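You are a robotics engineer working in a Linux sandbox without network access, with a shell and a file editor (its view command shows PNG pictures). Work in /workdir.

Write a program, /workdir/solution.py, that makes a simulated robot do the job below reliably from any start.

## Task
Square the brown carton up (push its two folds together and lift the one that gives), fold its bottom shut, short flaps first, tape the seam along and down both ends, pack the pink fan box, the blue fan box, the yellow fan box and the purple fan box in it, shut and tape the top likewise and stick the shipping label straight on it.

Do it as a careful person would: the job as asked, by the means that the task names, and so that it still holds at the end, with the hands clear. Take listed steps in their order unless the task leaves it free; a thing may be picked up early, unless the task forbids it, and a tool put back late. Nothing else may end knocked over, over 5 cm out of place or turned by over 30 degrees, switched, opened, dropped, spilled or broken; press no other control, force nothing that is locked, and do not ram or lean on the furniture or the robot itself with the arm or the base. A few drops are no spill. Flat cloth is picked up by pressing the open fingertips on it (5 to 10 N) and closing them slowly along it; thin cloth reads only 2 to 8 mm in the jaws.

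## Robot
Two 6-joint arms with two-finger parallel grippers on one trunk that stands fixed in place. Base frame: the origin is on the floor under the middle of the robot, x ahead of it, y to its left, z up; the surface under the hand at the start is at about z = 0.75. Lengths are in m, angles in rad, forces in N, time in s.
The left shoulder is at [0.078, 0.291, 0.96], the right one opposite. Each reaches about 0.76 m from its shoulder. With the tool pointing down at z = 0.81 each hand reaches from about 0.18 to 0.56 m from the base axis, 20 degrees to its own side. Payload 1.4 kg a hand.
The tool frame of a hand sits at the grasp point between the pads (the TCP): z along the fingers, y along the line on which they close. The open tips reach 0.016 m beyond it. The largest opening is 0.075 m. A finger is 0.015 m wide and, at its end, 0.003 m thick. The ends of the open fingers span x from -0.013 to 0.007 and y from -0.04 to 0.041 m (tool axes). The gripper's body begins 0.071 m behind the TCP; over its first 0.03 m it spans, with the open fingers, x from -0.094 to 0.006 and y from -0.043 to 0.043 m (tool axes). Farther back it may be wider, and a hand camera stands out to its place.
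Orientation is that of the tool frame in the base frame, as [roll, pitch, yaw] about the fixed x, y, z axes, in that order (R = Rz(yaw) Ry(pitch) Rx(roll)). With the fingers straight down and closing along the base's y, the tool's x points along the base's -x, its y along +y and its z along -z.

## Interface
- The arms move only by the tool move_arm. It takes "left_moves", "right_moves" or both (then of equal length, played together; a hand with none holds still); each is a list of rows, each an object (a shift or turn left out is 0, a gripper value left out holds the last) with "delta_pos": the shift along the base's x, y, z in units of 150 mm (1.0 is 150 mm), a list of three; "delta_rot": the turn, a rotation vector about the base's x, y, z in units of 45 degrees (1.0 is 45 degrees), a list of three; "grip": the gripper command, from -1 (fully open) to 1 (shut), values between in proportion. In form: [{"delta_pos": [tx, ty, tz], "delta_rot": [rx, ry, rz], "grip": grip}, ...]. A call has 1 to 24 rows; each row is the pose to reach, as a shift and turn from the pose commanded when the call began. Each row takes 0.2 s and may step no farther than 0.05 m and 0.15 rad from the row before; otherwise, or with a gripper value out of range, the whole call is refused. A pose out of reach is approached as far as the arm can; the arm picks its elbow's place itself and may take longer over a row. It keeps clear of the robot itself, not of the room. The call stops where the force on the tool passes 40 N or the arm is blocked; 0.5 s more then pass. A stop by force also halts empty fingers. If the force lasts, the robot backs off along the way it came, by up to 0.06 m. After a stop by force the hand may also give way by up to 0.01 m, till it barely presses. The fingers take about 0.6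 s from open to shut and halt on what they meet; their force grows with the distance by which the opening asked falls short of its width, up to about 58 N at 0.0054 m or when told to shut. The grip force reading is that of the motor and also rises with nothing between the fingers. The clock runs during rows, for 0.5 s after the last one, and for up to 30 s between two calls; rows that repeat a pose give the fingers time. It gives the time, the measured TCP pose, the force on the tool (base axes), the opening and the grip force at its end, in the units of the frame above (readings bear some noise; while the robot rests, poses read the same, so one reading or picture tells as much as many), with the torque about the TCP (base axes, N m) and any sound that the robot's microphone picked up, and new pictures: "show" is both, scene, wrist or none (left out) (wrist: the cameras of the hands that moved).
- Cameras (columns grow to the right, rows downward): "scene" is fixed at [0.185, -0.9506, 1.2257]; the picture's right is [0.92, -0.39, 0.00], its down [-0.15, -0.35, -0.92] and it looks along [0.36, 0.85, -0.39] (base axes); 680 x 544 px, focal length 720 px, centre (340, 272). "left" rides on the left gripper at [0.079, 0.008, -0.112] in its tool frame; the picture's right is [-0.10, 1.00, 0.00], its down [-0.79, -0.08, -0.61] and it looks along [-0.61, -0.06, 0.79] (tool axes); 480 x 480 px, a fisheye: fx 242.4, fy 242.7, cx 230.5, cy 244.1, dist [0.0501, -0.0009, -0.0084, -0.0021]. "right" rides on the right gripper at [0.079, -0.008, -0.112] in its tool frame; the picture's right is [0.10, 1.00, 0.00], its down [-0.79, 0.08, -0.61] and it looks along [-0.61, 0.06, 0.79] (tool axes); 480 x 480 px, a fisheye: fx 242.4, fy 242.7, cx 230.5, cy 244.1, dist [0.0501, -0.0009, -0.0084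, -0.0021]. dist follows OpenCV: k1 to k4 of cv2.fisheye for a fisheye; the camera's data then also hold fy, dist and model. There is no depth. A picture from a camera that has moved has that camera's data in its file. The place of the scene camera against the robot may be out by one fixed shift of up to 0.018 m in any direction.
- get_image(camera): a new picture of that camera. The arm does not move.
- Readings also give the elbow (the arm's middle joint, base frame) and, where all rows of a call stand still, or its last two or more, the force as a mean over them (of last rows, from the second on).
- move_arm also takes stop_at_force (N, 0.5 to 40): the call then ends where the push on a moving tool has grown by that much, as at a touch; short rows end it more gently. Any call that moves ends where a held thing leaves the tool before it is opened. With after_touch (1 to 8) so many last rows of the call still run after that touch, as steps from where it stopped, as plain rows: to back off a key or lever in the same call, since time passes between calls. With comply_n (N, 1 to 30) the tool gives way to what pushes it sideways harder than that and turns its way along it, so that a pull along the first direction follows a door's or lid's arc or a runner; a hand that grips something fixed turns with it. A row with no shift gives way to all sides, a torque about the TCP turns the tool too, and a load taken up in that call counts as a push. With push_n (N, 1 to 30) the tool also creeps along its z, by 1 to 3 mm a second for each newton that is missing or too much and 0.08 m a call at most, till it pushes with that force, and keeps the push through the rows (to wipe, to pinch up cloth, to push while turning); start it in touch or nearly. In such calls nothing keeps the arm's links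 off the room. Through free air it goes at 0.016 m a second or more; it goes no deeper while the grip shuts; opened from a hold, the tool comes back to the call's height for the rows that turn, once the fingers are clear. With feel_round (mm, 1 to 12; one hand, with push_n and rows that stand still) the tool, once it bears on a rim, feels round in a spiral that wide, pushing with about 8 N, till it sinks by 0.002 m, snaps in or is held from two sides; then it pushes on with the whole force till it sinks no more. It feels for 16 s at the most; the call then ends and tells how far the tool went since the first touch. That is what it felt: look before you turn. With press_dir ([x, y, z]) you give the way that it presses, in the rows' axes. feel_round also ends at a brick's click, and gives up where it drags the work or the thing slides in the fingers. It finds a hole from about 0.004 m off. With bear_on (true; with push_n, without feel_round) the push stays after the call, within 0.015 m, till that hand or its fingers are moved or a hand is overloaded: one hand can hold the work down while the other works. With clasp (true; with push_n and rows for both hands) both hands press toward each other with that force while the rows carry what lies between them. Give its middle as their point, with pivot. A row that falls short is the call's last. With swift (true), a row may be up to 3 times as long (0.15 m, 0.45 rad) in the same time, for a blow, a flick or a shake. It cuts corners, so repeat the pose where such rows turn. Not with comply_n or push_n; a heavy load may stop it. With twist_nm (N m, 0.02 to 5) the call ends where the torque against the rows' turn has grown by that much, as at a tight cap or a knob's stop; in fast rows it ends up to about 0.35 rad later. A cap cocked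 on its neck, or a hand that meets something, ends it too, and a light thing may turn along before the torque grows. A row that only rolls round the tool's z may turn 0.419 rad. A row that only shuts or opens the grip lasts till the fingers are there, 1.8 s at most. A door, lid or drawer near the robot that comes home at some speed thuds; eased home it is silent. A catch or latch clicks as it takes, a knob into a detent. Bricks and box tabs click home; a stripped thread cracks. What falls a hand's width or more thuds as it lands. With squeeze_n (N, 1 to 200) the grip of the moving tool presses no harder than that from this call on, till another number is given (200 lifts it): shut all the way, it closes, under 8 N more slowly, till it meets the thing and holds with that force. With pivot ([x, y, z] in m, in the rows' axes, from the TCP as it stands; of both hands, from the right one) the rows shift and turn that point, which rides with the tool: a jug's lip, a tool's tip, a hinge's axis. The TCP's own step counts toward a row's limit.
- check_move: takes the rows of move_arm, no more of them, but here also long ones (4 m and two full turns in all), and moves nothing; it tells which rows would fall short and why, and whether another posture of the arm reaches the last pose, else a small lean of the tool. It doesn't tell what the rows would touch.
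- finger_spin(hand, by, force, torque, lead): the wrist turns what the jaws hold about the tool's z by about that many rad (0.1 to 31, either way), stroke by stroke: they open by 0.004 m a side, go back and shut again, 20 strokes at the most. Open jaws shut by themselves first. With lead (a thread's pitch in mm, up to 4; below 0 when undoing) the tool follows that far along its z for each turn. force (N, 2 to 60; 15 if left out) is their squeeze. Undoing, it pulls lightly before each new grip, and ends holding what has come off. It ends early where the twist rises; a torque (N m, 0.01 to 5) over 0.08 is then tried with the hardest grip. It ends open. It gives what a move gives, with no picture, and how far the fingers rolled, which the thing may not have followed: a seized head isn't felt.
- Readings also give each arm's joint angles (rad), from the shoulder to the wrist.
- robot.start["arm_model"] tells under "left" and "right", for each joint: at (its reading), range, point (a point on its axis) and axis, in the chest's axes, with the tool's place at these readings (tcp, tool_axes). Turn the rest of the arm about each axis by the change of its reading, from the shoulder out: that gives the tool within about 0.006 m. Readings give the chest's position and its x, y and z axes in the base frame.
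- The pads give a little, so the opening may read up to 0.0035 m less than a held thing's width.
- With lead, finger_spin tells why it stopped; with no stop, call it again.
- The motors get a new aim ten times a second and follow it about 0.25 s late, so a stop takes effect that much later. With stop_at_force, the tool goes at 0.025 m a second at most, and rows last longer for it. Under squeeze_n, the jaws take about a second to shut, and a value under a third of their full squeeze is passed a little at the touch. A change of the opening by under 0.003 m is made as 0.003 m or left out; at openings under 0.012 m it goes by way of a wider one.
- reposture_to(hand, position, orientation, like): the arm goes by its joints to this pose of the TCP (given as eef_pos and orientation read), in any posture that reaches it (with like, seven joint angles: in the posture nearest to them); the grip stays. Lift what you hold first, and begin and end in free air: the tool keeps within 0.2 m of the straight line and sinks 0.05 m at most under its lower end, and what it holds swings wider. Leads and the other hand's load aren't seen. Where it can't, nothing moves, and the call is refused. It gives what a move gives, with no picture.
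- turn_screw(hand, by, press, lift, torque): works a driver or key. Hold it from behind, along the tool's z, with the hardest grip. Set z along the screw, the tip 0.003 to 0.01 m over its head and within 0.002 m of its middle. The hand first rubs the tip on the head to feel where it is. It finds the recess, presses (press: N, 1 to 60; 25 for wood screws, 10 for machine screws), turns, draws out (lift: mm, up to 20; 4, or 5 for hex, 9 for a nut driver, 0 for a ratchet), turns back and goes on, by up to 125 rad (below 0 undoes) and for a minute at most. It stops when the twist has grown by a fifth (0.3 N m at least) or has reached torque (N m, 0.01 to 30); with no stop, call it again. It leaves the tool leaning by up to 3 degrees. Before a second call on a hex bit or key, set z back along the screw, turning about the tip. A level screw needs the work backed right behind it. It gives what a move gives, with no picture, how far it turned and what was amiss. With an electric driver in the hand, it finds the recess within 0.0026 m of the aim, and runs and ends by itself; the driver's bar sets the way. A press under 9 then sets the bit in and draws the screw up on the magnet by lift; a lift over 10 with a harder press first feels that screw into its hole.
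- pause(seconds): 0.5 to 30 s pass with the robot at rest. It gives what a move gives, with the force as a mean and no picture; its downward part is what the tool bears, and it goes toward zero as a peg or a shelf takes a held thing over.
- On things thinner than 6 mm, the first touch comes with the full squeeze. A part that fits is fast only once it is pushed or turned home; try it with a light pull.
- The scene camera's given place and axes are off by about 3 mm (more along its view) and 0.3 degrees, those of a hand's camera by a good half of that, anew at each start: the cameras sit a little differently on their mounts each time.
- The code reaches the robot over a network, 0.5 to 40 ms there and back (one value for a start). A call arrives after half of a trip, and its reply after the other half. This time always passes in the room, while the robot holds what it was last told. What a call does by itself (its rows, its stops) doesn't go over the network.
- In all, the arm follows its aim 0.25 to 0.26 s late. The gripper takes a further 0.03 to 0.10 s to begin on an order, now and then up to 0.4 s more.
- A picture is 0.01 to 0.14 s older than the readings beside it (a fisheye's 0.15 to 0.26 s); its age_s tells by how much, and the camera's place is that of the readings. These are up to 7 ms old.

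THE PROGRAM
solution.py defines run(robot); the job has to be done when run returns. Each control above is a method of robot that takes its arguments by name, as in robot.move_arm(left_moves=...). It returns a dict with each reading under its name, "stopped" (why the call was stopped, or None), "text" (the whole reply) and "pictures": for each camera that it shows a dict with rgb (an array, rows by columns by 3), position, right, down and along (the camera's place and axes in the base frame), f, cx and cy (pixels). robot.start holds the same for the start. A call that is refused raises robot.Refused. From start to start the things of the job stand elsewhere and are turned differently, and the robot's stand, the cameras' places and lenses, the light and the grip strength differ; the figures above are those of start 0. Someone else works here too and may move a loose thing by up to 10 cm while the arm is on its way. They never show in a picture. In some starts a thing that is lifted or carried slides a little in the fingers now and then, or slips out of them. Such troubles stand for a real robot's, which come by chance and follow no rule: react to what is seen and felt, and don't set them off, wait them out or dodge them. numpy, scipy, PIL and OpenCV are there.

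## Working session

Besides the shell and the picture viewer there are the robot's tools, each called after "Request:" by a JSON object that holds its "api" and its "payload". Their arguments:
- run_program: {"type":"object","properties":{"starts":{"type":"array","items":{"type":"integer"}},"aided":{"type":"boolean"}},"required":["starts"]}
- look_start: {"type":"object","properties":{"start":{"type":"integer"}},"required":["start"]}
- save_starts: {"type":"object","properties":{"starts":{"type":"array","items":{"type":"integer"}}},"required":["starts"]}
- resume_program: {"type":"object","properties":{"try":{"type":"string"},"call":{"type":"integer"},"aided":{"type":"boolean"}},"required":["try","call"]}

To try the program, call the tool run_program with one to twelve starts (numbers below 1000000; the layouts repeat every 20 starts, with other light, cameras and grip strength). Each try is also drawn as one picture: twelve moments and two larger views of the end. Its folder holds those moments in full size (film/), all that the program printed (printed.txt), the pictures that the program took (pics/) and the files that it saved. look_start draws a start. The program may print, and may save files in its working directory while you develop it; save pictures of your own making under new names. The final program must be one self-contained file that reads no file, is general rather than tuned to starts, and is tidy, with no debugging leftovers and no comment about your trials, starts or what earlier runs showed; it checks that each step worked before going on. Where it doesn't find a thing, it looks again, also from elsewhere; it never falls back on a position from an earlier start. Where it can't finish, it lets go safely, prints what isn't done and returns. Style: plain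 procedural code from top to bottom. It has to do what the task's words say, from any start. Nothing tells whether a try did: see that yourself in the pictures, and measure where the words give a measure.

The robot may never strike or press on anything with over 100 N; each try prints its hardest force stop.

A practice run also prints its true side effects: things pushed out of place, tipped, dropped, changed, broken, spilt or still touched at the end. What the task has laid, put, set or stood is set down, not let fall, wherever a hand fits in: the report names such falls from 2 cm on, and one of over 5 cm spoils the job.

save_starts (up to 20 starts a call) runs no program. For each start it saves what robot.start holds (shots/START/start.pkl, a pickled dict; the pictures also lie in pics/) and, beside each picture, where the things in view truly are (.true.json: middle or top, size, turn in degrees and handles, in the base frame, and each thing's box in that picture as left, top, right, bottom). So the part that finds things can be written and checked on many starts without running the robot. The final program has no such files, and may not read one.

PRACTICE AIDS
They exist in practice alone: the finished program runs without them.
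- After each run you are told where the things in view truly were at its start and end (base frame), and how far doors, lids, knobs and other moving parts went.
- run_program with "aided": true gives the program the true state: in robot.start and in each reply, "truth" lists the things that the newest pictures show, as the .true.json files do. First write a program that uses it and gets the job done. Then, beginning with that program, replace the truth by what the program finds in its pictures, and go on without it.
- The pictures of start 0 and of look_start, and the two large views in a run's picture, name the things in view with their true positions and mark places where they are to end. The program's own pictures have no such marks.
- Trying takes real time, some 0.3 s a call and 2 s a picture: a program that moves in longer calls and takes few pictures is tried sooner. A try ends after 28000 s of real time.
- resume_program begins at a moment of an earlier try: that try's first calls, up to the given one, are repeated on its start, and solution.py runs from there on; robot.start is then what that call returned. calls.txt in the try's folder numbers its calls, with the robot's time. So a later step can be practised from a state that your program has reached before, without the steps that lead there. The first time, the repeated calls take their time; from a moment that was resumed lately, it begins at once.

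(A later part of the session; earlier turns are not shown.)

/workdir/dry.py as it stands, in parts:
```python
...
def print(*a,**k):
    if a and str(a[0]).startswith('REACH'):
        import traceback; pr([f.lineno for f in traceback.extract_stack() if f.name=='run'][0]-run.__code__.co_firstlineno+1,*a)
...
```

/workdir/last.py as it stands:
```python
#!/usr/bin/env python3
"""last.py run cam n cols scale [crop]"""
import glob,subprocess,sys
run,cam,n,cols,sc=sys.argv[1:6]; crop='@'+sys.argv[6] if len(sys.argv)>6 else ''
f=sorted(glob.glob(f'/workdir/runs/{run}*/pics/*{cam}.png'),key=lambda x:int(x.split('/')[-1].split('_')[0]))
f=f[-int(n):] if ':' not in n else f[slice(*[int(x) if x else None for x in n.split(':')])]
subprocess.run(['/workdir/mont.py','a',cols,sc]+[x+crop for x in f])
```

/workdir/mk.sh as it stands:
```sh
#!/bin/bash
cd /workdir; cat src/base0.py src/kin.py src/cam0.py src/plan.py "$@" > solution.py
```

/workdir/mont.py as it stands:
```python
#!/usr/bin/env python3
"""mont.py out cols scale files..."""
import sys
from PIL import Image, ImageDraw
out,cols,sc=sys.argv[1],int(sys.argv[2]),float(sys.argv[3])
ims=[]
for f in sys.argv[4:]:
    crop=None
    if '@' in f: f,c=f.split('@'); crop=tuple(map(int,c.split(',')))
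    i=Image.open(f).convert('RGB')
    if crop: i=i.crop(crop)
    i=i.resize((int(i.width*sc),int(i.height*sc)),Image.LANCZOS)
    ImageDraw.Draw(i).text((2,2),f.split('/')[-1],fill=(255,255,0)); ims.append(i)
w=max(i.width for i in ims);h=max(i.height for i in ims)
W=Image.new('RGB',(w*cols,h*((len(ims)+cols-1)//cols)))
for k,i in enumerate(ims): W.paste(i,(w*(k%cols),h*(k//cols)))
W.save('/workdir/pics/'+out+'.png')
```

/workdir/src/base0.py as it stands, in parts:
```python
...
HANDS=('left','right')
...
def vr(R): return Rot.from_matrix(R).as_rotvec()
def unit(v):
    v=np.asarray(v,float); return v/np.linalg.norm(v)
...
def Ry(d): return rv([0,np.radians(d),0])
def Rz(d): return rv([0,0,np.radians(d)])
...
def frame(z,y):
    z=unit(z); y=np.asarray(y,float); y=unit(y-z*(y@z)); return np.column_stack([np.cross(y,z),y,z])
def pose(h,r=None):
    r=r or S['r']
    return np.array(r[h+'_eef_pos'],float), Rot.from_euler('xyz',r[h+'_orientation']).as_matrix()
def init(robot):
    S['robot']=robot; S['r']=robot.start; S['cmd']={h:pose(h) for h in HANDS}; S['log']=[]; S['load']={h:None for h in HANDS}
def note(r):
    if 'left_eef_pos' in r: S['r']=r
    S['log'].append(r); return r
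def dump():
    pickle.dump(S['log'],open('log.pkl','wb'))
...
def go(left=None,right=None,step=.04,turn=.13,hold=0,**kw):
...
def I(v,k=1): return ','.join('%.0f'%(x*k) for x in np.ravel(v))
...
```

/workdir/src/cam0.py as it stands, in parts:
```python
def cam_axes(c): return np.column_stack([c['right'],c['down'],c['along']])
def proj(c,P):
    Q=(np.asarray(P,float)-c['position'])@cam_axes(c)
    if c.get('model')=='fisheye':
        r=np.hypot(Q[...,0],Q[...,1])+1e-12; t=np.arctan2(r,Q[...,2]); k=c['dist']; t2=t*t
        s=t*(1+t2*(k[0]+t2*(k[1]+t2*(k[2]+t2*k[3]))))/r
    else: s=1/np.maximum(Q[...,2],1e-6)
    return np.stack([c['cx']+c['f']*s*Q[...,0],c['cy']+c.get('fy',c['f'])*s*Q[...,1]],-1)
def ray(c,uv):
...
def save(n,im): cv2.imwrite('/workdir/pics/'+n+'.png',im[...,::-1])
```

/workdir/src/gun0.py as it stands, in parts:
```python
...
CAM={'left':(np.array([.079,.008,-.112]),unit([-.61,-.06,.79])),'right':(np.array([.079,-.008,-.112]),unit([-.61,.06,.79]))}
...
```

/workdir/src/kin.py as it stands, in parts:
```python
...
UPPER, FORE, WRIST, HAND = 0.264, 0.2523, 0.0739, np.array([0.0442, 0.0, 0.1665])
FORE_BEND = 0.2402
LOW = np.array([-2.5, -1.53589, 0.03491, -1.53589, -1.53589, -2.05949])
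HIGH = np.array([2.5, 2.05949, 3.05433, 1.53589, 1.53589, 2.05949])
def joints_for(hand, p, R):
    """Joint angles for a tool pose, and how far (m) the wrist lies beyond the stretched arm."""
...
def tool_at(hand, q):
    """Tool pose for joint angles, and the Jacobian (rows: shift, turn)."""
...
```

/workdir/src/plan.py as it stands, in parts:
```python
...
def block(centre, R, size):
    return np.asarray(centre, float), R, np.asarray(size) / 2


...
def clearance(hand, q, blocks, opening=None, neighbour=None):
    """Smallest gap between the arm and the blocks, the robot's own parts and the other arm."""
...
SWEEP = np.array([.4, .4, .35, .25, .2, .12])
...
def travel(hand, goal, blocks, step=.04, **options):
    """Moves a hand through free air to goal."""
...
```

Request:
{"api": "resume_program", "payload": {"try": "028_start7", "call": 195, "aided": true}}

```text
start 7: the program ran to its end; ended at 425 s after 20 calls; force stops 0; side effects: none; picture: runs/034_start7/film.png
truly, at the start (base frame, m): brown carton middle [0.376, -0.057, 0.752], turned -81.0 degrees; pink fan box middle [0.393, 0.149, 0.77], turned 171.0 degrees; brown carton inside top [0.332, -0.064, 0.838], turned -81.0 degrees; blue fan box middle [0.352, 0.269, 0.77], turned 172.0 degrees; yellow fan box middle [0.578, 0.168, 0.77], turned -1.0 degrees; purple fan box middle [0.614, -0.007, 0.77], turned -91.0 degrees; shipping label middle [0.702, -0.299, 0.825], turned -86.0 degrees; brown carton front bottom flap middle [0.283, -0.071, 0.752], turned to 0.0 degrees (shut 90.0, open 0.0); brown carton left bottom flap middle [0.281, -0.036, 0.759], turned to 0.0 degrees (shut 90.0, open 0.0); brown carton left wall middle [0.37, -0.022, 0.759], turned to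 2.0 degrees (shut 90.0, open 0.0); brown carton back bottom flap middle [0.309, -0.239, 0.762], turned to 0.0 degrees (shut 90.0, open 0.0); brown carton back wall middle [0.402, -0.225, 0.762], turned to 178.0 degrees (shut 90.0, open 0.0); brown carton left top flap middle [0.459, -0.009, 0.759], turned to 0.0 degrees (shut 90.0, open 0.0); brown carton front top flap middle [0.468, -0.043, 0.752], turned to 0.0 degrees (shut 90.0, open 0.0); brown carton right bottom flap middle [0.318, -0.273, 0.755], turned to -0.0 degrees (shut 90.0, open 0.0); brown carton right wall middle [0.407, -0.26, 0.755], turned to 2.0 degrees (shut 90.0, open 0.0)
truly, at the end (base frame, m): brown carton middle [0.335, -0.163, 0.886], turned -63.0 degrees; pink fan box middle [0.393, 0.15, 0.77], turned 172.0 degrees; brown carton inside top [0.412, -0.124, 0.931], turned -63.0 degrees; blue fan box middle [0.352, 0.269, 0.77], turned 172.0 degrees; purple fan box middle [0.614, -0.007, 0.77], turned -91.0 degrees; shipping label middle [0.702, -0.299, 0.825], turned -86.0 degrees; brown carton front bottom flap middle [0.373, -0.144, 0.937], turned to 90.3 degrees (shut 90.0, open 0.0); brown carton left bottom flap middle [0.377, -0.056, 0.933], turned to 90.0 degrees (shut 90.0, open 0.0); brown carton back bottom flap middle [0.453, -0.109, 0.937], turned to 90.0 degrees (shut 90.0, open 0.0); brown carton right bottom flap middle [0.45, -0.196, 0.933], turned to 90.0 degrees (shut 90.0, open 0.0); brown carton left wall middle [0.359, -0.017, 0.886], turned to 88.3 degrees (shut 90.0, open 0.0); brown carton back wall middle [0.492, -0.089, 0.886], turned to 91.7 degrees (shut 90.0, open 0.0); brown carton front top flap middle [0.335, -0.162, 0.793], turned to 1.1 degrees (shut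 90.0, open 0.0); brown carton right wall middle [0.468, -0.235, 0.886], turned to 88.3 degrees (shut 90.0, open 0.0); brown carton left top flap middle [0.359, -0.017, 0.797], turned to 0.2 degrees (shut 90.0, open 0.0); brown carton right top flap middle [0.468, -0.235, 0.797], turned to -0.1 degrees (shut 90.0, open 0.0)
truly, parts that move: brown carton front bottom flap turns from 90 (shut) to 0 (open) degrees: 0 at the start, 0 to 90.3 on the way, 90.3 at the end; brown carton left bottom flap turns from 90 (shut) to 0 (open) degrees: 0 at the start, 0 to 90 on the way, 90 at the end; brown carton left wall turns from 90 (shut) to 0 (open) degrees: 2 at the start, 2 to 88.3 on the way, 88.3 at the end; brown carton back bottom flap turns from 90 (shut) to 0 (open) degrees: 0 at the start, 0 to 90.2 on the way, 90 at the end; brown carton back wall turns from 90 (shut) to 0 (open) degrees: 178 at the start, 91.7 to 178 on the way, 91.7 at the end; brown carton left top flap turns from 90 (shut) to 0 (open) degrees: 0 at the start, 0 to 0.2 on the way, 0.2 at the end; brown carton front top flap turns from 90 (shut) to 0 (open) degrees: 0 at the start, 0 to 3.9 on the way, 1.1 at the end; brown carton right bottom flap turns from 90 (shut) to 0 (open) degrees: -0 at the start, -0 to 90 on the way, 90 at the end
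in {'centre': [0.702, -0.299, 0.825], 'yaw': -86.0, 'tilt': 0, 'foot_top_z': [0.824, 0.826]} F [-1.4, 0.5, 0.0] 0.026 None
shut {'centre': [0.702, -0.299, 0.825], 'yaw': -86.0, 'tilt': 0, 'foot_top_z': [0.824, 0.826]} F [-0.2, 0.2, 0.2] 0.0 None
pull {'centre': [0.702, -0.299, 0.825], 'yaw': -86.0, 'tilt': 0, 'foot_top_z': [0.824, 0.826]} F [2.7, -0.1, -1.3] 0.0 None
pull {'centre': [0.702, -0.299, 0.825], 'yaw': -86.0, 'tilt': 0, 'foot_top_z': [0.824, 0.826]} F [1.3, -0.2, -1.3] 0.0 None
over {'centre': [0.702, -0.299, 0.825], 'yaw': -86.0, 'tilt': 0, 'foot_top_z': [0.824, 0.826]} F [2.0, -1.1, 0.3] 0.0 None
down {'centre': [0.702, -0.299, 0.825], 'yaw': -86.0, 'tilt': 0, 'foot_top_z': [0.824, 0.826]} F [0.3, -0.4, 0.6] 0.0 None
pressed {'centre': [0.702, -0.299, 0.825], 'yaw': -86.0, 'tilt': 0, 'foot_top_z': [0.824, 0.826]} F [-0.1, -0.9, 0.8] 0.0 None
open {'centre': [0.702, -0.299, 0.825], 'yaw': -86.0, 'tilt': 0, 'foot_top_z': [0.824, 0.826]} F [0.1, 0.5, 0.7] 0.0109 None
out {'centre': [0.702, -0.299, 0.825], 'yaw': -86.0, 'tilt': 0, 'foot_top_z': [0.824, 0.826]} F [0.6, -0.3, -0.7] 0.011 None
up {'centre': [0.702, -0.299, 0.825], 'yaw': -86.0, 'tilt': 0, 'foot_top_z': [0.824, 0.826]} F [0.4, 0.0, 1.1] 0.011 None
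```

```bash
cd /workdir && ./last.py 034 scene 11 4 0.85 220,180,600,420
```

```text
(no output)
```

View /workdir/pics/a.png

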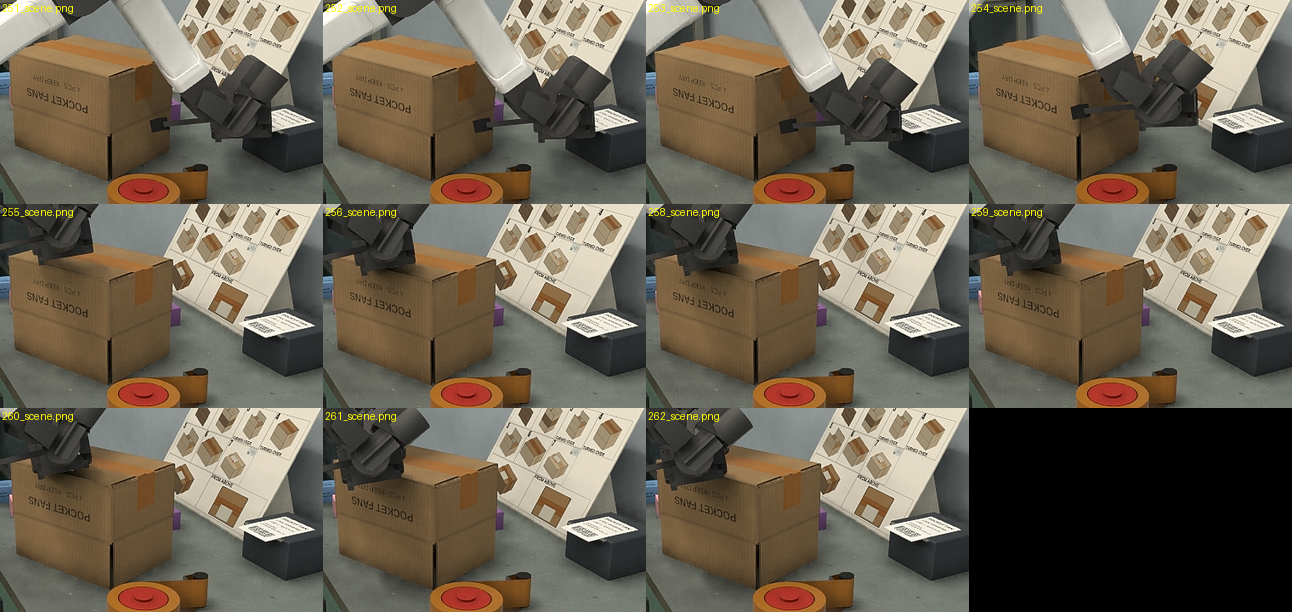

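```bash
cd /workdir && ./last.py 034 right -10:-6 4 0.7
```

```text
(no output)
```

View /workdir/pics/a.png

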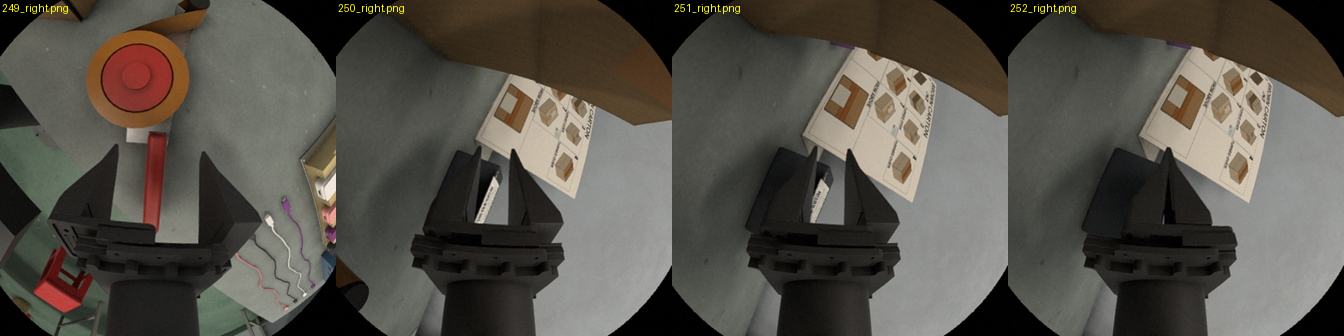

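```bash
cd /workdir
cat > exp/e22.py <<'EOF'
def run(robot):
    init(robot); note(robot.start); rng=np.random.default_rng(1)
    B=[block([.6,0,.79],np.eye(3),[.9,1.3,.09]),block([.85,0,.9],np.eye(3),[.4,3,.5]),block([.5,-1,.9],np.eye(3),[1,.66,.3])]
    park={h:tool_at(h,[s*.9 if s>0 else -.6,-.3,2.2,.8,0,0])[:2] for h,s in (('left',1),('right',-1))}
    for h in HANDS: travel(h,park[h],B,show='both')
    for h in HANDS:
        Q=[]
        while len(Q)<45:
            q=rng.uniform(LOW+.12,HIGH-.12); q[0]=rng.uniform(-.7,1.1)*(1 if h=='right' else -1)
            p,R,_=tool_at(h,q); cam=p+R@CAM[h][0]
            if not(.25<p[0]<.6 and .84<p[2]<1.1 and q[2]>.7) or (R@CAM[h][1])@unit(np.array([.52,-.08,.76])-cam)<.65: continue
            if clearance(h,q,B)[0]>.035: Q.append(q)
        q=joints_for(h,*park[h])[0]
        while Q:
            q=Q.pop(int(np.argmin([np.linalg.norm((x-q)*SWEEP) for x in Q])))
            travel(h,tool_at(h,q)[:2],B); go(**{h:(None,None)},show='wrist')
        travel(h,park[h],B,show='both')
    dump()
EOF
./mk.sh src/gun0.py exp/e22.py
```

```text
(no output)
```

Request:
{"api": "run_program", "payload": {"starts": [7,1,4], "aided": true}}

```text
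start 7: the program ran to its end; ended at 283 s after 186 calls; force stops 0; side effects: none; picture: runs/035_start7/film.png
truly, at the start (base frame, m): brown carton middle [0.376, -0.057, 0.752], turned -81.0 degrees; pink fan box middle [0.393, 0.149, 0.77], turned 171.0 degrees; brown carton inside top [0.332, -0.064, 0.838], turned -81.0 degrees; blue fan box middle [0.352, 0.269, 0.77], turned 172.0 degrees; yellow fan box middle [0.578, 0.168, 0.77], turned -1.0 degrees; purple fan box middle [0.614, -0.007, 0.77], turned -91.0 degrees; shipping label middle [0.702, -0.299, 0.825], turned -86.0 degrees; brown carton front bottom flap middle [0.283, -0.071, 0.752], turned to 0.0 degrees (shut 90.0, open 0.0); brown carton left bottom flap middle [0.281, -0.036, 0.759], turned to 0.0 degrees (shut 90.0, open 0.0); brown carton left wall middle [0.37, -0.022, 0.759], turned to 2.0 degrees (shut 90.0, open 0.0); brown carton back bottom flap middle [0.309, -0.239, 0.762], turned to 0.0 degrees (shut 90.0, open 0.0); brown carton back wall middle [0.402, -0.225, 0.762], turned to 178.0 degrees (shut 90.0, open 0.0); brown carton left top flap middle [0.459, -0.009, 0.759], turned to 0.0 degrees (shut 90.0, open 0.0); brown carton front top flap middle [0.468, -0.043, 0.752], turned to 0.0 degrees (shut 90.0, open 0.0); brown carton right bottom flap middle [0.318, -0.273, 0.755], turned to -0.0 degrees (shut 90.0, open 0.0); brown carton right wall middle [0.407, -0.26, 0.755], turned to 2.0 degrees (shut 90.0, open 0.0)
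truly, at the end (base frame, m): pink fan box middle [0.393, 0.149, 0.77], turned 171.0 degrees; brown carton inside top [0.332, -0.064, 0.838], turned -81.0 degrees; blue fan box middle [0.352, 0.269, 0.77], turned 172.0 degrees; yellow fan box middle [0.578, 0.168, 0.77], turned -1.0 degrees; purple fan box middle [0.614, -0.007, 0.77], turned -91.0 degrees; shipping label middle [0.702, -0.299, 0.825], turned -86.0 degrees; brown carton right bottom flap middle [0.318, -0.273, 0.755], turned to -0.0 degrees (shut 90.0, open 0.0); brown carton back bottom flap middle [0.309, -0.239, 0.762], turned to 0.0 degrees (shut 90.0, open 0.0); brown carton right wall middle [0.407, -0.26, 0.755], turned to 2.0 degrees (shut 90.0, open 0.0); brown carton back wall middle [0.402, -0.225, 0.762], turned to 178.0 degrees (shut 90.0, open 0.0); small pink plug middle [0.325, -0.714, 0.754], turned 0.0 degrees; small black plug middle [0.369, -0.714, 0.754], turned 0.0 degrees; brown carton right top flap middle [0.496, -0.246, 0.755], turned to -0.0 degrees (shut 90.0, open 0.0); red tape gun middle [0.558, -0.481, 0.779], turned -12.0 degrees; small white plug middle [0.413, -0.714, 0.754], turned 0.0 degrees; brown carton back top flap middle [0.494, -0.211, 0.762], turned to 0.0 degrees (shut 90.0, open 0.0)
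truly, parts that move: brown carton front bottom flap turns from 90 (shut) to 0 (open) degrees: 0 at the start, 0 to 0 on the way, 0 at the end; brown carton left bottom flap turns from 90 (shut) to 0 (open) degrees: 0 at the start, 0 to 0 on the way, 0 at the end; brown carton left wall turns from 90 (shut) to 0 (open) degrees: 2 at the start, 2 to 2 on the way, 2 at the end; brown carton back bottom flap turns from 90 (shut) to 0 (open) degrees: 0 at the start, 0 to 0 on the way, 0 at the end; brown carton back wall turns from 90 (shut) to 0 (open) degrees: 178 at the start, 178 to 178 on the way, 178 at the end; brown carton left top flap turns from 90 (shut) to 0 (open) degrees: 0 at the start, 0 to 0 on the way, 0 at the end; brown carton front top flap turns from 90 (shut) to 0 (open) degrees: 0 at the start, 0 to 0 on the way, 0 at the end; brown carton right bottom flap turns from 90 (shut) to 0 (open) degrees: -0 at the start, -0 to -0 on the way, -0 at the end

start 1: the program ran to its end; ended at 280 s after 186 calls; force stops 0; side effects: none; picture: runs/035_start1/film.png
truly, at the start (base frame, m): brown carton middle [0.325, -0.045, 0.752], turned -90.0 degrees; pink fan box middle [0.378, 0.146, 0.77], turned 169.0 degrees; brown carton inside top [0.28, -0.045, 0.838], turned -90.0 degrees; blue fan box middle [0.258, 0.155, 0.77], turned -100.0 degrees; yellow fan box middle [0.549, 0.119, 0.77], turned 55.0 degrees; purple fan box middle [0.445, 0.235, 0.77], turned 3.0 degrees; shipping label middle [0.58, -0.33, 0.825], turned -90.0 degrees; brown carton back wall middle [0.325, -0.215, 0.762], turned to 178.0 degrees (shut 90.0, open 0.0); brown carton left wall middle [0.325, -0.01, 0.759], turned to 2.0 degrees (shut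 90.0, open 0.0); brown carton back bottom flap middle [0.231, -0.215, 0.762], turned to 0.0 degrees (shut 90.0, open 0.0); brown carton front bottom flap middle [0.231, -0.045, 0.752], turned to 0.0 degrees (shut 90.0, open 0.0); brown carton back top flap middle [0.419, -0.215, 0.762], turned to 0.0 degrees (shut 90.0, open 0.0); brown carton left bottom flap middle [0.235, -0.01, 0.759], turned to 0.0 degrees (shut 90.0, open 0.0); brown carton front top flap middle [0.419, -0.045, 0.752], turned to 0.0 degrees (shut 90.0, open 0.0); brown carton left top flap middle [0.415, -0.01, 0.759], turned to 0.0 degrees (shut 90.0, open 0.0); red tape gun middle [0.359, -0.476, 0.779], turned 10.0 degrees
truly, at the end (base frame, m): pink fan box middle [0.378, 0.146, 0.77], turned 169.0 degrees; yellow fan box middle [0.549, 0.119, 0.77], turned 55.0 degrees; purple fan box middle [0.445, 0.235, 0.77], turned 3.0 degrees; shipping label middle [0.58, -0.33, 0.825], turned -90.0 degrees; red tape gun middle [0.359, -0.476, 0.779], turned 10.0 degrees; brown carton right bottom flap middle [0.235, -0.25, 0.755], turned to -0.0 degrees (shut 90.0, open 0.0); brown carton right wall middle [0.325, -0.25, 0.755], turned to 2.0 degrees (shut 90.0, open 0.0); brown carton back bottom flap middle [0.231, -0.215, 0.762], turned to 0.0 degrees (shut 90.0, open 0.0); brown carton back wall middle [0.325, -0.215, 0.762], turned to 178.0 degrees (shut 90.0, open 0.0); brown carton back top flap middle [0.419, -0.215, 0.762], turned to 0.0 degrees (shut 90.0, open 0.0); small black plug middle [0.269, -0.714, 0.754], turned 0.0 degrees; small white plug middle [0.313, -0.714, 0.754], turned 0.0 degrees; small pink plug middle [0.225, -0.714, 0.754], turned 0.0 degrees; small purple plug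 middle [0.357, -0.714, 0.754], turned 0.0 degrees; label feeder middle [0.606, -0.33, 0.787], turned -90.0 degrees; white test fan middle [0.498, -0.71, 0.804], turned -180.0 degrees
truly, parts that move: brown carton back wall turns from 90 (shut) to 0 (open) degrees: 178 at the start, 178 to 178 on the way, 178 at the end; brown carton left wall turns from 90 (shut) to 0 (open) degrees: 2 at the start, 2 to 2 on the way, 2 at the end; brown carton back bottom flap turns from 90 (shut) to 0 (open) degrees: 0 at the start, 0 to 0 on the way, 0 at the end; brown carton front bottom flap turns from 90 (shut) to 0 (open) degrees: 0 at the start, 0 to 0 on the way, 0 at the end; brown carton back top flap turns from 90 (shut) to 0 (open) degrees: 0 at the start, 0 to 0 on the way, 0 at the end; brown carton left bottom flap turns from 90 (shut) to 0 (open) degrees: 0 at the start, 0 to 0 on the way, 0 at the end; brown carton front top flap turns from 90 (shut) to 0 (open) degrees: 0 at the start, 0 to 0 on the way, 0 at the end; brown carton left top flap turns from 90 (shut) to 0 (open) degrees: 0 at the start, 0 to 0 on the way, 0 at the end

start 4: the program ran to its end; ended at 282 s after 186 calls; force stops 0; side effects: none; picture: runs/035_start4/film.png
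truly, at the start (base frame, m): brown carton middle [0.428, 0.013, 0.752], turned -91.0 degrees; pink fan box middle [0.398, 0.213, 0.77], turned 1.0 degrees; brown carton inside top [0.384, 0.014, 0.838], turned -91.0 degrees; blue fan box middle [0.551, 0.199, 0.77], turned 1.0 degrees; yellow fan box middle [0.678, 0.098, 0.77], turned -98.0 degrees; purple fan box middle [0.611, 0.278, 0.77], turned 176.0 degrees; shipping label middle [0.774, -0.289, 0.825], turned -117.0 degrees; brown carton back bottom flap middle [0.332, -0.155, 0.762], turned to 0.0 degrees (shut 90.0, open 0.0); brown carton right bottom flap middle [0.335, -0.19, 0.755], turned to -0.0 degrees (shut 90.0, open 0.0); brown carton back wall middle [0.426, -0.157, 0.762], turned to 178.0 degrees (shut 90.0, open 0.0); brown carton right wall middle [0.425, -0.192, 0.755], turned to 2.0 degrees (shut 90.0, open 0.0); brown carton front bottom flap middle [0.334, 0.015, 0.752], turned to 0.0 degrees (shut 90.0, open 0.0); brown carton left bottom flap middle [0.339, 0.05, 0.759], turned to 0.0 degrees (shut 90.0, open 0.0); brown carton left wall middle [0.429, 0.048, 0.759], turned to 2.0 degrees (shut 90.0, open 0.0); brown carton back top flap middle [0.52, -0.158, 0.762], turned to 0.0 degrees (shut 90.0, open 0.0); brown carton right top flap middle [0.515, -0.193, 0.755], turned to -0.0 degrees (shut 90.0, open 0.0)
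truly, at the end (base frame, m): pink fan box middle [0.398, 0.213, 0.77], turned 1.0 degrees; brown carton inside top [0.384, 0.014, 0.838], turned -91.0 degrees; blue fan box middle [0.551, 0.199, 0.77], turned 1.0 degrees; yellow fan box middle [0.678, 0.098, 0.77], turned -98.0 degrees; purple fan box middle [0.611, 0.278, 0.77], turned 176.0 degrees; shipping label middle [0.774, -0.289, 0.825], turned -117.0 degrees; small pink plug middle [0.375, -0.664, 0.754], turned 0.0 degrees; red tape gun middle [0.503, -0.365, 0.779], turned 15.0 degrees; brown carton right bottom flap middle [0.335, -0.19, 0.755], turned to -0.0 degrees (shut 90.0, open 0.0); small black plug middle [0.419, -0.664, 0.754], turned 0.0 degrees; brown carton back bottom flap middle [0.332, -0.155, 0.762], turned to 0.0 degrees (shut 90.0, open 0.0); small white plug middle [0.463, -0.664, 0.754], turned 0.0 degrees; brown carton right wall middle [0.425, -0.192, 0.755], turned to 2.0 degrees (shut 90.0, open 0.0); brown carton back wall middle [0.426, -0.157, 0.762], turned to 178.0 degrees (shut 90.0, open 0.0); small purple plug middle [0.507, -0.664, 0.754], turned 0.0 degrees; brown carton right top flap middle [0.515, -0.193, 0.755], turned to -0.0 degrees (shut 90.0, open 0.0)
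truly, parts that move: brown carton back bottom flap turns from 90 (shut) to 0 (open) degrees: 0 at the start, 0 to 0 on the way, 0 at the end; brown carton right bottom flap turns from 90 (shut) to 0 (open) degrees: -0 at the start, -0 to -0 on the way, -0 at the end; brown carton back wall turns from 90 (shut) to 0 (open) degrees: 178 at the start, 178 to 178 on the way, 178 at the end; brown carton right wall turns from 90 (shut) to 0 (open) degrees: 2 at the start, 2 to 2 on the way, 2 at the end; brown carton front bottom flap turns from 90 (shut) to 0 (open) degrees: 0 at the start, 0 to 0 on the way, 0 at the end; brown carton left bottom flap turns from 90 (shut) to 0 (open) degrees: 0 at the start, 0 to 0 on the way, 0 at the end; brown carton left wall turns from 90 (shut) to 0 (open) degrees: 2 at the start, 2 to 2 on the way, 2 at the end; brown carton back top flap turns from 90 (shut) to 0 (open) degrees: 0 at the start, 0 to 0 on the way, 0 at the end
```

```bash
cd /workdir && mkdir -p cal && cat > cal/match.py <<'EOF'
import sys
for f in ('base0','kin','cam0','plan','gun0'): exec(open(f'/workdir/src/{f}.py').read())
run=sys.argv[1]
L=pickle.load(open(f'/workdir/runs/{run}/log.pkl','rb'))
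V=[]
sift=cv2.SIFT_create(900,contrastThreshold=.02)
mask=np.zeros((480,480),np.uint8); cv2.circle(mask,(235,242),262,255,-1); cv2.fillPoly(mask,[np.array([(150,195),(315,195),(400,290),(400,400),(340,480),(130,480),(55,400),(55,290)])],0)
for i,r in enumerate(L):
    for h,c in r.get('pictures',{}).items():
        if h=='scene': continue
        g=cv2.cvtColor(c['rgb'],cv2.COLOR_RGB2GRAY); k,d=sift.detectAndCompute(g,mask)
        if d is None or len(k)<20: continue
        d=np.sqrt(d/d.sum(1,keepdims=True))
        uv=np.array([x.pt for x in k]); q=np.array(r[h+'_joint angles'])
        V.append(dict(i=i,h=h,uv=uv,d=d,ray=ray(c,uv),pos=np.array(c['position']),A=cam_axes(c),tool=pose(h,r),q=joints_for(h,*pose(h,r))[0],qr=q))
M=[]
for a in range(len(V)):
    for b in range(a):
        A,B=V[a],V[b]; s=A['d']@B['d'].T
        t=unit(B['pos']-A['pos']+1e-9); n=np.cross(t,A['ray']); n/=np.linalg.norm(n,axis=1,keepdims=True)
        j=s.argmax(1); top=np.sort(s,1)[:,-2:]; dd=np.sqrt(np.maximum(2-2*top,0))
        ok=(dd[:,1]<.78*dd[:,0])&(s.argmax(0)[j]==np.arange(len(j)))&(np.abs((np.cross(t,A['ray'])*B['ray'][j]).sum(1))<.2)
        i=np.nonzero(ok)[0]; j=j[i]
        if len(i)<15: continue
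        pa=A['ray'][i]@A['A']; pb=B['ray'][j]@B['A']
        E,inl=cv2.findEssentialMat(pa[:,:2]/pa[:,2:],pb[:,:2]/pb[:,2:],np.eye(3),cv2.RANSAC,.999,.006)
        if inl is None or inl.sum()<14 or inl.mean()<.5: continue
        k=inl.ravel()>0; M.append((a,b,i[k],j[k]))
for v in V: del v['d']
print(run,len(V),len(M),sum(len(m[2]) for m in M))
pickle.dump((V,M),open(f'/workdir/cal/{run}.pkl','wb'))
EOF
export OMP_NUM_THREADS=1; (time python3 cal/match.py 035_start7) 2>&1 | grep -v '^$\|user\|sys' & python3 cal/match.py 035_start1; python3 cal/match.py 035_start4; wait; ./mont.py a 6 0.45 $(ls runs/035_start1/pics/*.png | awk 'NR%8==3')
```

```text
035_start7 96 1877 79773
real	0m31.937s
035_start1 96 1684 65211
035_start4 96 1790 73965
```

View /workdir/pics/a.png

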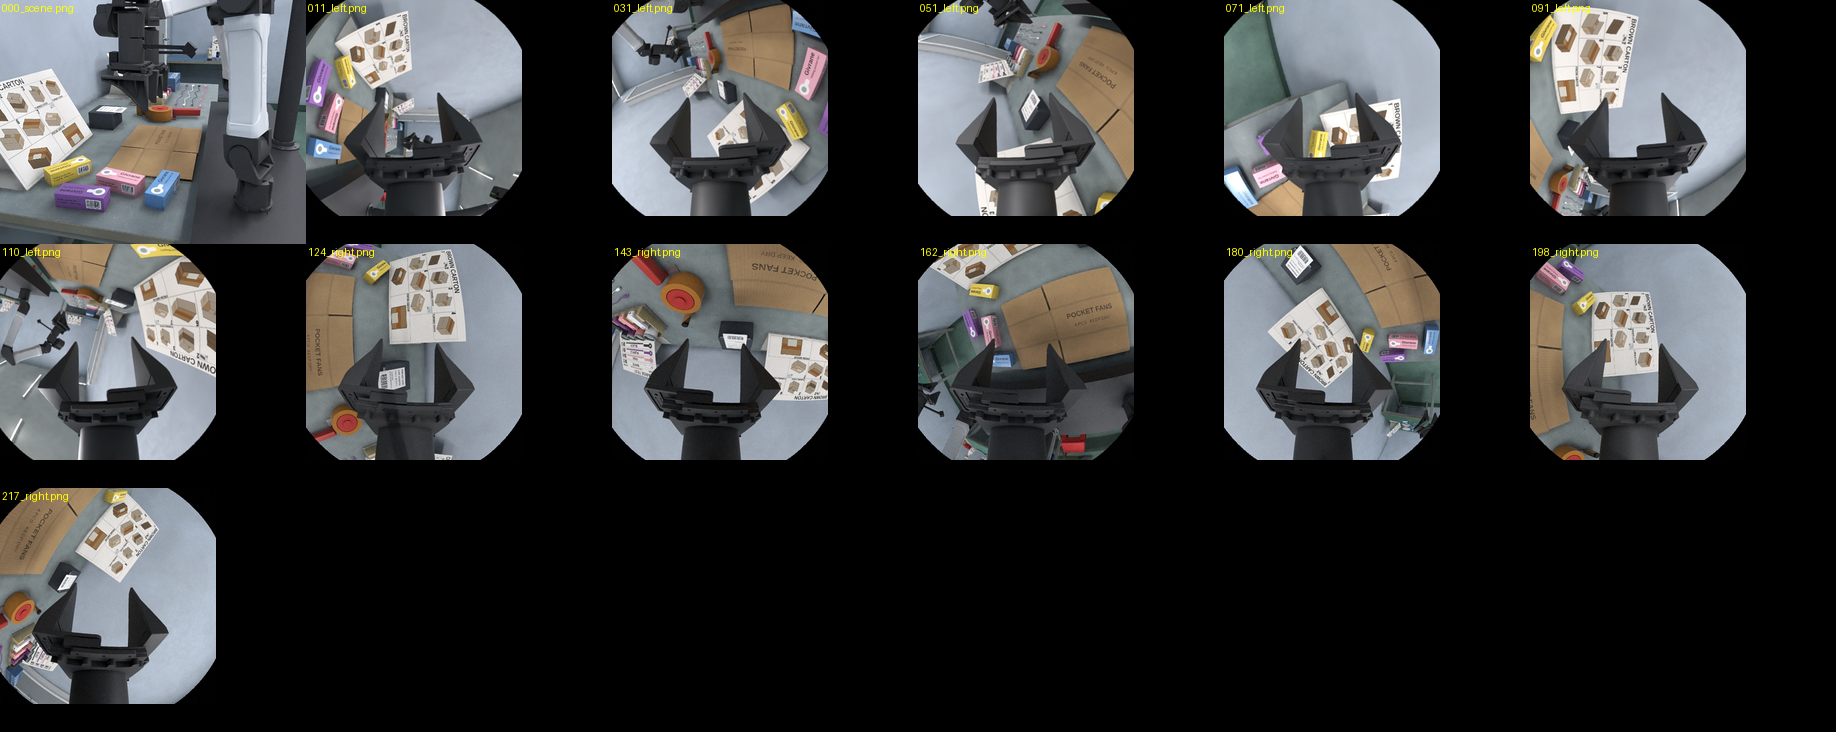

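```bash
cd /workdir && cat > cal/ba.py <<'EOF'
import sys
import scipy.sparse as sp
for f in ('base0','kin','cam0','plan','gun0'): exec(open(f'/workdir/src/{f}.py').read())
run=sys.argv[1]
V,M=pickle.load(open(f'/workdir/cal/{run}.pkl','rb')); n=len(V)
M=[m for m in M if np.linalg.norm(V[m[0]]['pos']-V[m[1]]['pos'])>.03]
ia=np.concatenate([[m[0]]*len(m[2]) for m in M]); ib=np.concatenate([[m[1]]*len(m[2]) for m in M])
a0=np.vstack([V[m[0]]['ray'][m[2]] for m in M]); b0=np.vstack([V[m[1]]['ray'][m[3]] for m in M])
P0=np.array([v['pos'] for v in V]); P=P0.copy(); D=np.tile(np.eye(3),(n,1,1))
for it,sc in enumerate([.05,.03,.02,.01,.01,.005,.005,.003]+[.002]*10):
    a=np.einsum('nij,nj->ni',D[ia],a0); b=np.einsum('nij,nj->ni',D[ib],b0); t=P[ib]-P[ia]; l=np.linalg.norm(t,axis=1,keepdims=True); t/=l
    ab=np.cross(a,b); f=(t*ab).sum(1,keepdims=True); nn=np.sqrt((np.cross(t,a)**2+np.cross(t,b)**2).sum(1,keepdims=True))
    r=(f/nn).ravel(); dt=(ab-t*f)/l
    J=np.hstack([-dt,np.cross(a,np.cross(b,t)),dt,np.cross(b,np.cross(t,a))])/nn
    w=1/(1+(r/sc)**2)/sc/3
    cols=np.hstack([ia[:,None]*6+np.arange(6),ib[:,None]*6+np.arange(6)])
    Js=sp.csr_matrix(((J*w[:,None]).ravel(),(np.repeat(np.arange(len(r)),12),cols.ravel())),(len(r),6*n))
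    x=np.hstack([P-P0,Rot.from_matrix(D).as_rotvec()]).ravel(); pw=np.tile([1/.02]*3+[1/.08]*3,n)**2
    H=(Js.T@Js).toarray()+np.diag(pw); d=-np.linalg.solve(H,Js.T@(r*w)+pw*x).reshape(n,6)
    P+=d[:,:3]; D=Rot.from_rotvec(d[:,3:]).as_matrix()@D
print(run,'median px',np.median(np.abs(r))*242,'inl',(np.abs(r)<.004).mean())
cnt=np.bincount(np.r_[ia,ib],np.tile(np.abs(r)<.004,2),n)
out=[]
for k,v in enumerate(V):
    p,R=v['tool']; e=P[k]+D[k]@(p-v['pos'])-p
    out.append(dict(h=v['h'],q=v['q'],qr=v['qr'],e=e,rot=vr(D[k]),cnt=cnt[k],i=v['i'],tool=v['tool'],P=P[k],D=D[k]))
    if len(sys.argv)>2 and k%4==0: print(v['h'][0],int(cnt[k]),'q',I(v['q'],57.3),'e',I(e,1000),'tool e',I(R.T@e,1000),'rot tool',(R.T@vr(D[k])*57.3).round(1))
pickle.dump(out,open(f'/workdir/cal/{run}_e.pkl','wb'))
EOF
python3 cal/ba.py 035_start7 v; python3 cal/ba.py 035_start1;  python3 cal/ba.py 035_start4
```

```text
035_start7 median px 0.14990143916059898 inl 0.9591010784042634
r 483 q 33,19,85,76,-0,33 e 4,2,-0 tool e -4,2,0 rot tool [0.7 0.6 0.6]
l 194 q 20,-25,125,56,-26,67 e -1,4,2 tool e 2,2,-3 rot tool [-1.  -0.6  1.2]
l 125 q 9,2,127,1,-11,89 e -4,0,2 tool e 0,-1,-4 rot tool [-0.6 -0.1  0.9]
l 1542 q -1,-0,104,55,-39,-34 e 2,2,-1 tool e -2,2,-0 rot tool [ 0.2 -0.8  1.5]
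l 1870 q -15,12,84,60,-59,-17 e 3,-1,-4 tool e -3,3,2 rot tool [-0.1 -0.9  1.8]
l 2362 q -32,18,108,-1,3,-22 e -3,-1,1 tool e 1,-2,-3 rot tool [ 0.2 -0.7  0.9]
l 1358 q -35,30,63,51,-16,-77 e 1,-1,-3 tool e -0,0,3 rot tool [ 0.7 -0.4  1.2]
l 1570 q -23,36,68,65,40,107 e 1,-6,-5 tool e -7,4,1 rot tool [-0.6 -0.5  1. ]
l 2315 q -13,-21,126,13,5,67 e -2,-1,6 tool e -3,3,-4 rot tool [-0.5 -0.5  0.9]
l 1831 q -52,4,106,31,5,54 e -3,-6,4 tool e -7,1,-2 rot tool [-0.5 -0.8  1. ]
l 1937 q -62,-1,144,-38,74,82 e -7,-2,3 tool e -1,2,-7 rot tool [-0.1  0.1  0.2]
l 2100 q 19,15,110,61,-59,88 e -0,2,-3 tool e 4,1,-1 rot tool [-0.7 -0.1  2. ]
l 3858 q 10,-49,146,25,-32,-102 e -3,1,4 tool e 1,-1,-5 rot tool [ 0.7 -0.1  1.4]
r 312 q -11,27,113,76,75,-57 e 1,-3,0 tool e -1,-1,-3 rot tool [0.5 0.8 0.6]
r 1535 q -28,11,123,-2,65,-31 e -0,0,-2 tool e 2,-0,1 rot tool [-0.1  0.9  1. ]
r 3266 q 12,-40,165,-6,20,-75 e -1,-2,-0 tool e 1,1,-1 rot tool [-0.9  0.2  0.6]
r 237 q -8,-64,153,33,8,-73 e 1,2,2 tool e -3,-2,-0 rot tool [0.2 0.3 0.2]
r 3864 q 46,-36,137,23,-24,81 e 2,0,2 tool e -1,2,1 rot tool [0.7 0.1 0.3]
r 1436 q 29,-10,131,36,-76,-95 e 1,2,-2 tool e -2,-1,-1 rot tool [ 0.3 -0.2  0.2]
r 1344 q 49,16,108,59,-36,-69 e -1,-1,-1 tool e -0,1,1 rot tool [-0.3 -0.   0.4]
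r 334 q 15,32,80,75,59,19 e 4,-2,-2 tool e -5,-1,-1 rot tool [ 0.8 -0.1  1. ]
r 262 q 59,38,78,47,12,108 e 2,-1,-2 tool e -3,1,1 rot tool [ 1.3 -0.4  1. ]
r 1842 q -17,14,147,-69,77,75 e 0,-1,2 tool e -1,1,-1 rot tool [0.5 0.3 1.2]
r 186 q -2,27,92,52,-29,-94 e -1,-1,-4 tool e -1,1,4 rot tool [0.2 0.2 0.6]
035_start1 median px 0.15415678518001283 inl 0.9518765971858739
035_start4 median px 0.15422752562768874 inl 0.9575779746904046
```

```bash
cd /workdir && cat > cal/fit.py <<'EOF'
import sys
for f in ('base0','kin','cam0','plan','gun0'): exec(open(f'/workdir/src/{f}.py').read())
np.set_printoptions(precision=2)
def grav(h,q):
    def U(q):
        yaw,lift,elbow,pitch,swing,roll=q; p,R,_=tool_at(h,q); w=p-R@HAND
        z2=UPPER*np.cos(lift); z3=z2+FORE*np.cos(lift+elbow-FORE_BEND); zw=w[2]-.96
        return 9.81*(1.24*z2/2+.85*(z2+z3)/2+.46*(z3+zw)/2+.35*(zw+.03*R[2,2])+.6*(zw+.08*R[2,2]))
    return -np.array([(U(q+d)-U(q-d))/2e-4 for d in np.eye(6)*1e-4])
def skew(v): return np.cross(np.eye(3),v)
for run in sys.argv[1:]:
  E=pickle.load(open(f'/workdir/cal/{run}_e.pkl','rb'))
  last={}
  for e in E:
    e['dir']=np.sign(e['q']-last.get(e['h'],e['q'])); last[e['h']]=e['q']; e['tau']=grav(e['h'],e['q'])
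  E=[e for e in E if e['cnt']>900]
  W=np.array([1000]*3+[57.3*4]*3)
  for terms in (['off'],['off','tau'],['off','tau','sgn'],['off','tau','sgn','dir'],['off','tau','sgn','gain']):
    A=[];y=[]
    for e in E:
        p,R,J=tool_at(e['h'],e['q']); k=e['h']=='right'
        blocks={'off':J,'tau':J*e['tau'],'sgn':J*np.tanh(e['tau']/.2),'dir':J*e['dir'],'gain':J*e['q']}
        mount=np.block([[R,-skew(-R@CAM[e['h']][0])@R],[np.zeros((3,3)),R]])
        own=np.hstack([mount]+[blocks[t] for t in terms])
        gauge=np.block([[np.eye(3),-skew(p-[.4,0,.9]),(p-[.4,0,.9])[:,None]],[np.zeros((3,3)),np.eye(3),np.zeros((3,1))]])
        A.append(np.hstack([gauge,own*(not k),own*k])*W[:,None]); y.append(np.r_[e['e'],e['rot']]*W)
    A=np.vstack(A); y=np.concatenate(y); pr=np.r_[[1/.05]*7,np.tile([1/.002]*3+[1/.003]*3+[1/.02]*6*len(terms),2)]*.5
    x=np.linalg.solve(A.T@A+np.diag(pr**2),A.T@y); r=(y-A@x).reshape(-1,6)
    print(run,terms,'rms mm %.2f deg %.2f'%(np.sqrt((r[:,:3]**2).sum(1).mean()),np.sqrt((r[:,3:]**2).sum(1).mean())/4),'raw %.1f %.1f'%(np.sqrt((y.reshape(-1,6)[:,:3]**2).sum(1).mean()),np.sqrt((y.reshape(-1,6)[:,3:]**2).sum(1).mean())/4))
    if len(terms)==3:
        X=x[7:].reshape(2,-1,6)
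        print('  gauge',x[:7]*1000)
        for k,t in enumerate(['mount']+terms): print('  ',t,X[0,k]*1000,X[1,k]*1000)
EOF
python3 cal/fit.py 035_start7 035_start1 035_start4
```

```text
035_start7 ['off'] rms mm 1.55 deg 0.37 raw 5.3 1.4
035_start7 ['off', 'tau'] rms mm 1.31 deg 0.24 raw 5.3 1.4
035_start7 ['off', 'tau', 'sgn'] rms mm 1.25 deg 0.22 raw 5.3 1.4
  gauge [-2.09  3.07  3.47 -4.7   4.88 15.04 -1.3 ]
   mount [-0.19  0.62 -1.43 -0.33 -2.87  0.32] [ 0.05  1.65 -1.67  0.7   0.08 -0.19]
   off [-13.63   4.44   0.14 -36.49   3.3   21.82] [-11.76  -2.28   5.22 -20.58  -1.8   12.08]
   tau [ 0.    1.03  0.61  2.91  0.65 -0.  ] [ 0.    1.03  0.42  6.06 14.52 -0.  ]
   sgn [ 0.    1.78  0.14  2.66  3.73 -0.  ] [ 0.    5.42  5.22  3.09  0.84 -0.  ]
035_start7 ['off', 'tau', 'sgn', 'dir'] rms mm 1.05 deg 0.17 raw 5.3 1.4
035_start7 ['off', 'tau', 'sgn', 'gain'] rms mm 1.17 deg 0.20 raw 5.3 1.4
035_start1 ['off'] rms mm 1.65 deg 0.36 raw 5.3 1.5
035_start1 ['off', 'tau'] rms mm 1.45 deg 0.25 raw 5.3 1.5
035_start1 ['off', 'tau', 'sgn'] rms mm 1.38 deg 0.21 raw 5.3 1.5
  gauge [  2.31   3.85   4.7    2.36 -10.29  13.62  -3.34]
   mount [ 0.21  0.11 -0.8   0.89 -2.48  0.27] [ 2.65  0.35 -1.21  1.11  3.87 -0.12]
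   off [ -9.99  -0.08   1.02 -18.33  -8.5   13.3 ] [ -6.53   3.12   0.17  12.09 -15.25   0.95]
   tau [ 0.    0.93  0.31  3.27  4.2  -0.  ] [-0.    0.47  0.89  4.59  5.72 -0.  ]
   sgn [ 0.    1.11  1.02  3.13  4.5  -0.  ] [-0.    6.28  0.17  4.06  2.61 -0.  ]
035_start1 ['off', 'tau', 'sgn', 'dir'] rms mm 1.13 deg 0.18 raw 5.3 1.5
035_start1 ['off', 'tau', 'sgn', 'gain'] rms mm 1.30 deg 0.20 raw 5.3 1.5
035_start4 ['off'] rms mm 1.69 deg 0.40 raw 7.3 2.7
035_start4 ['off', 'tau'] rms mm 1.49 deg 0.28 raw 7.3 2.7
035_start4 ['off', 'tau', 'sgn'] rms mm 1.39 deg 0.26 raw 7.3 2.7
  gauge [  7.13  -6.32   8.49   5.09 -31.57  -8.94   3.89]
   mount [ 0.63  0.37 -1.12 -0.27 -1.16  0.03] [-1.44  2.31  2.18 -0.65  1.17 -0.61]
   off [18.18 12.3   2.25 43.94 -7.86  5.61] [ 29.54  -5.52   5.13  -5.1  -41.68   0.39]
   tau [ 0.    0.31  0.73  4.86 -4.27 -0.  ] [-0.    1.07 -0.13  8.71 15.34 -0.  ]
   sgn [ 0.    3.49  2.25  4.41  4.78 -0.  ] [-0.    4.81  5.13  1.69  0.62 -0.  ]
035_start4 ['off', 'tau', 'sgn', 'dir'] rms mm 1.23 deg 0.22 raw 7.3 2.7
035_start4 ['off', 'tau', 'sgn', 'gain'] rms mm 1.35 deg 0.25 raw 7.3 2.7
```

```bash
cd /workdir
python3 - <<'EOF'
import pickle,glob
for f in ('base0','kin','cam0','plan','gun0'): exec(open(f'/workdir/src/{f}.py').read())
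L=pickle.load(open('runs/034_start7/log.pkl','rb'))
rs=[r for r in L if 'right' in r.get('pictures',{})]
ims=[]
for r in rs[1:5]:
    c=dict(r['pictures']['right']); p,R=pose('right',r); q=joints_for('right',p,R)[0]
    p2,R2,_=tool_at('right',q+np.array([-11.8,-2.3+5.4+7,5.2+5.2+2,-20.6+3+8,-1.8,12])/1000)
    D=R2@R.T; c['position']=p2+D@(c['position']-p)
    for k in ('right','down','along'): c[k]=D@c[k]
    l=np.array([.702,-.299,.825]); Lr=Rz(4)
    print(I(Lr.T@(p+R@[0,0,.016]-l),1000),I(Lr.T@(p2+R2@[0,0,.016]-l),1000))
    im=cv2.resize(c['rgb'][170:350,140:320],None,fx=1.8,fy=1.8,interpolation=cv2.INTER_CUBIC)
    P=[l+Lr@[x,y,0] for x,y in ((-.057,-.038),(-.057,.038),(.057,.038),(.057,-.038))]
    for u in proj(c,np.array(P)): cv2.circle(im,tuple(((u-[140,170])*1.8).astype(int)),2,(255,0,0),-1)
    cv2.circle(im,tuple(((proj(c,p2+R2@[0,0,.016])-[140,170])*1.8).astype(int)),2,(0,255,0),-1)
    ims.append(im)
save('a',np.hstack(ims))
EOF
```

```text
-119,53,0 -122,48,-7
-79,63,2 -82,58,-6
-79,63,1 -82,57,-7
-109,66,-0 -113,61,-7
```

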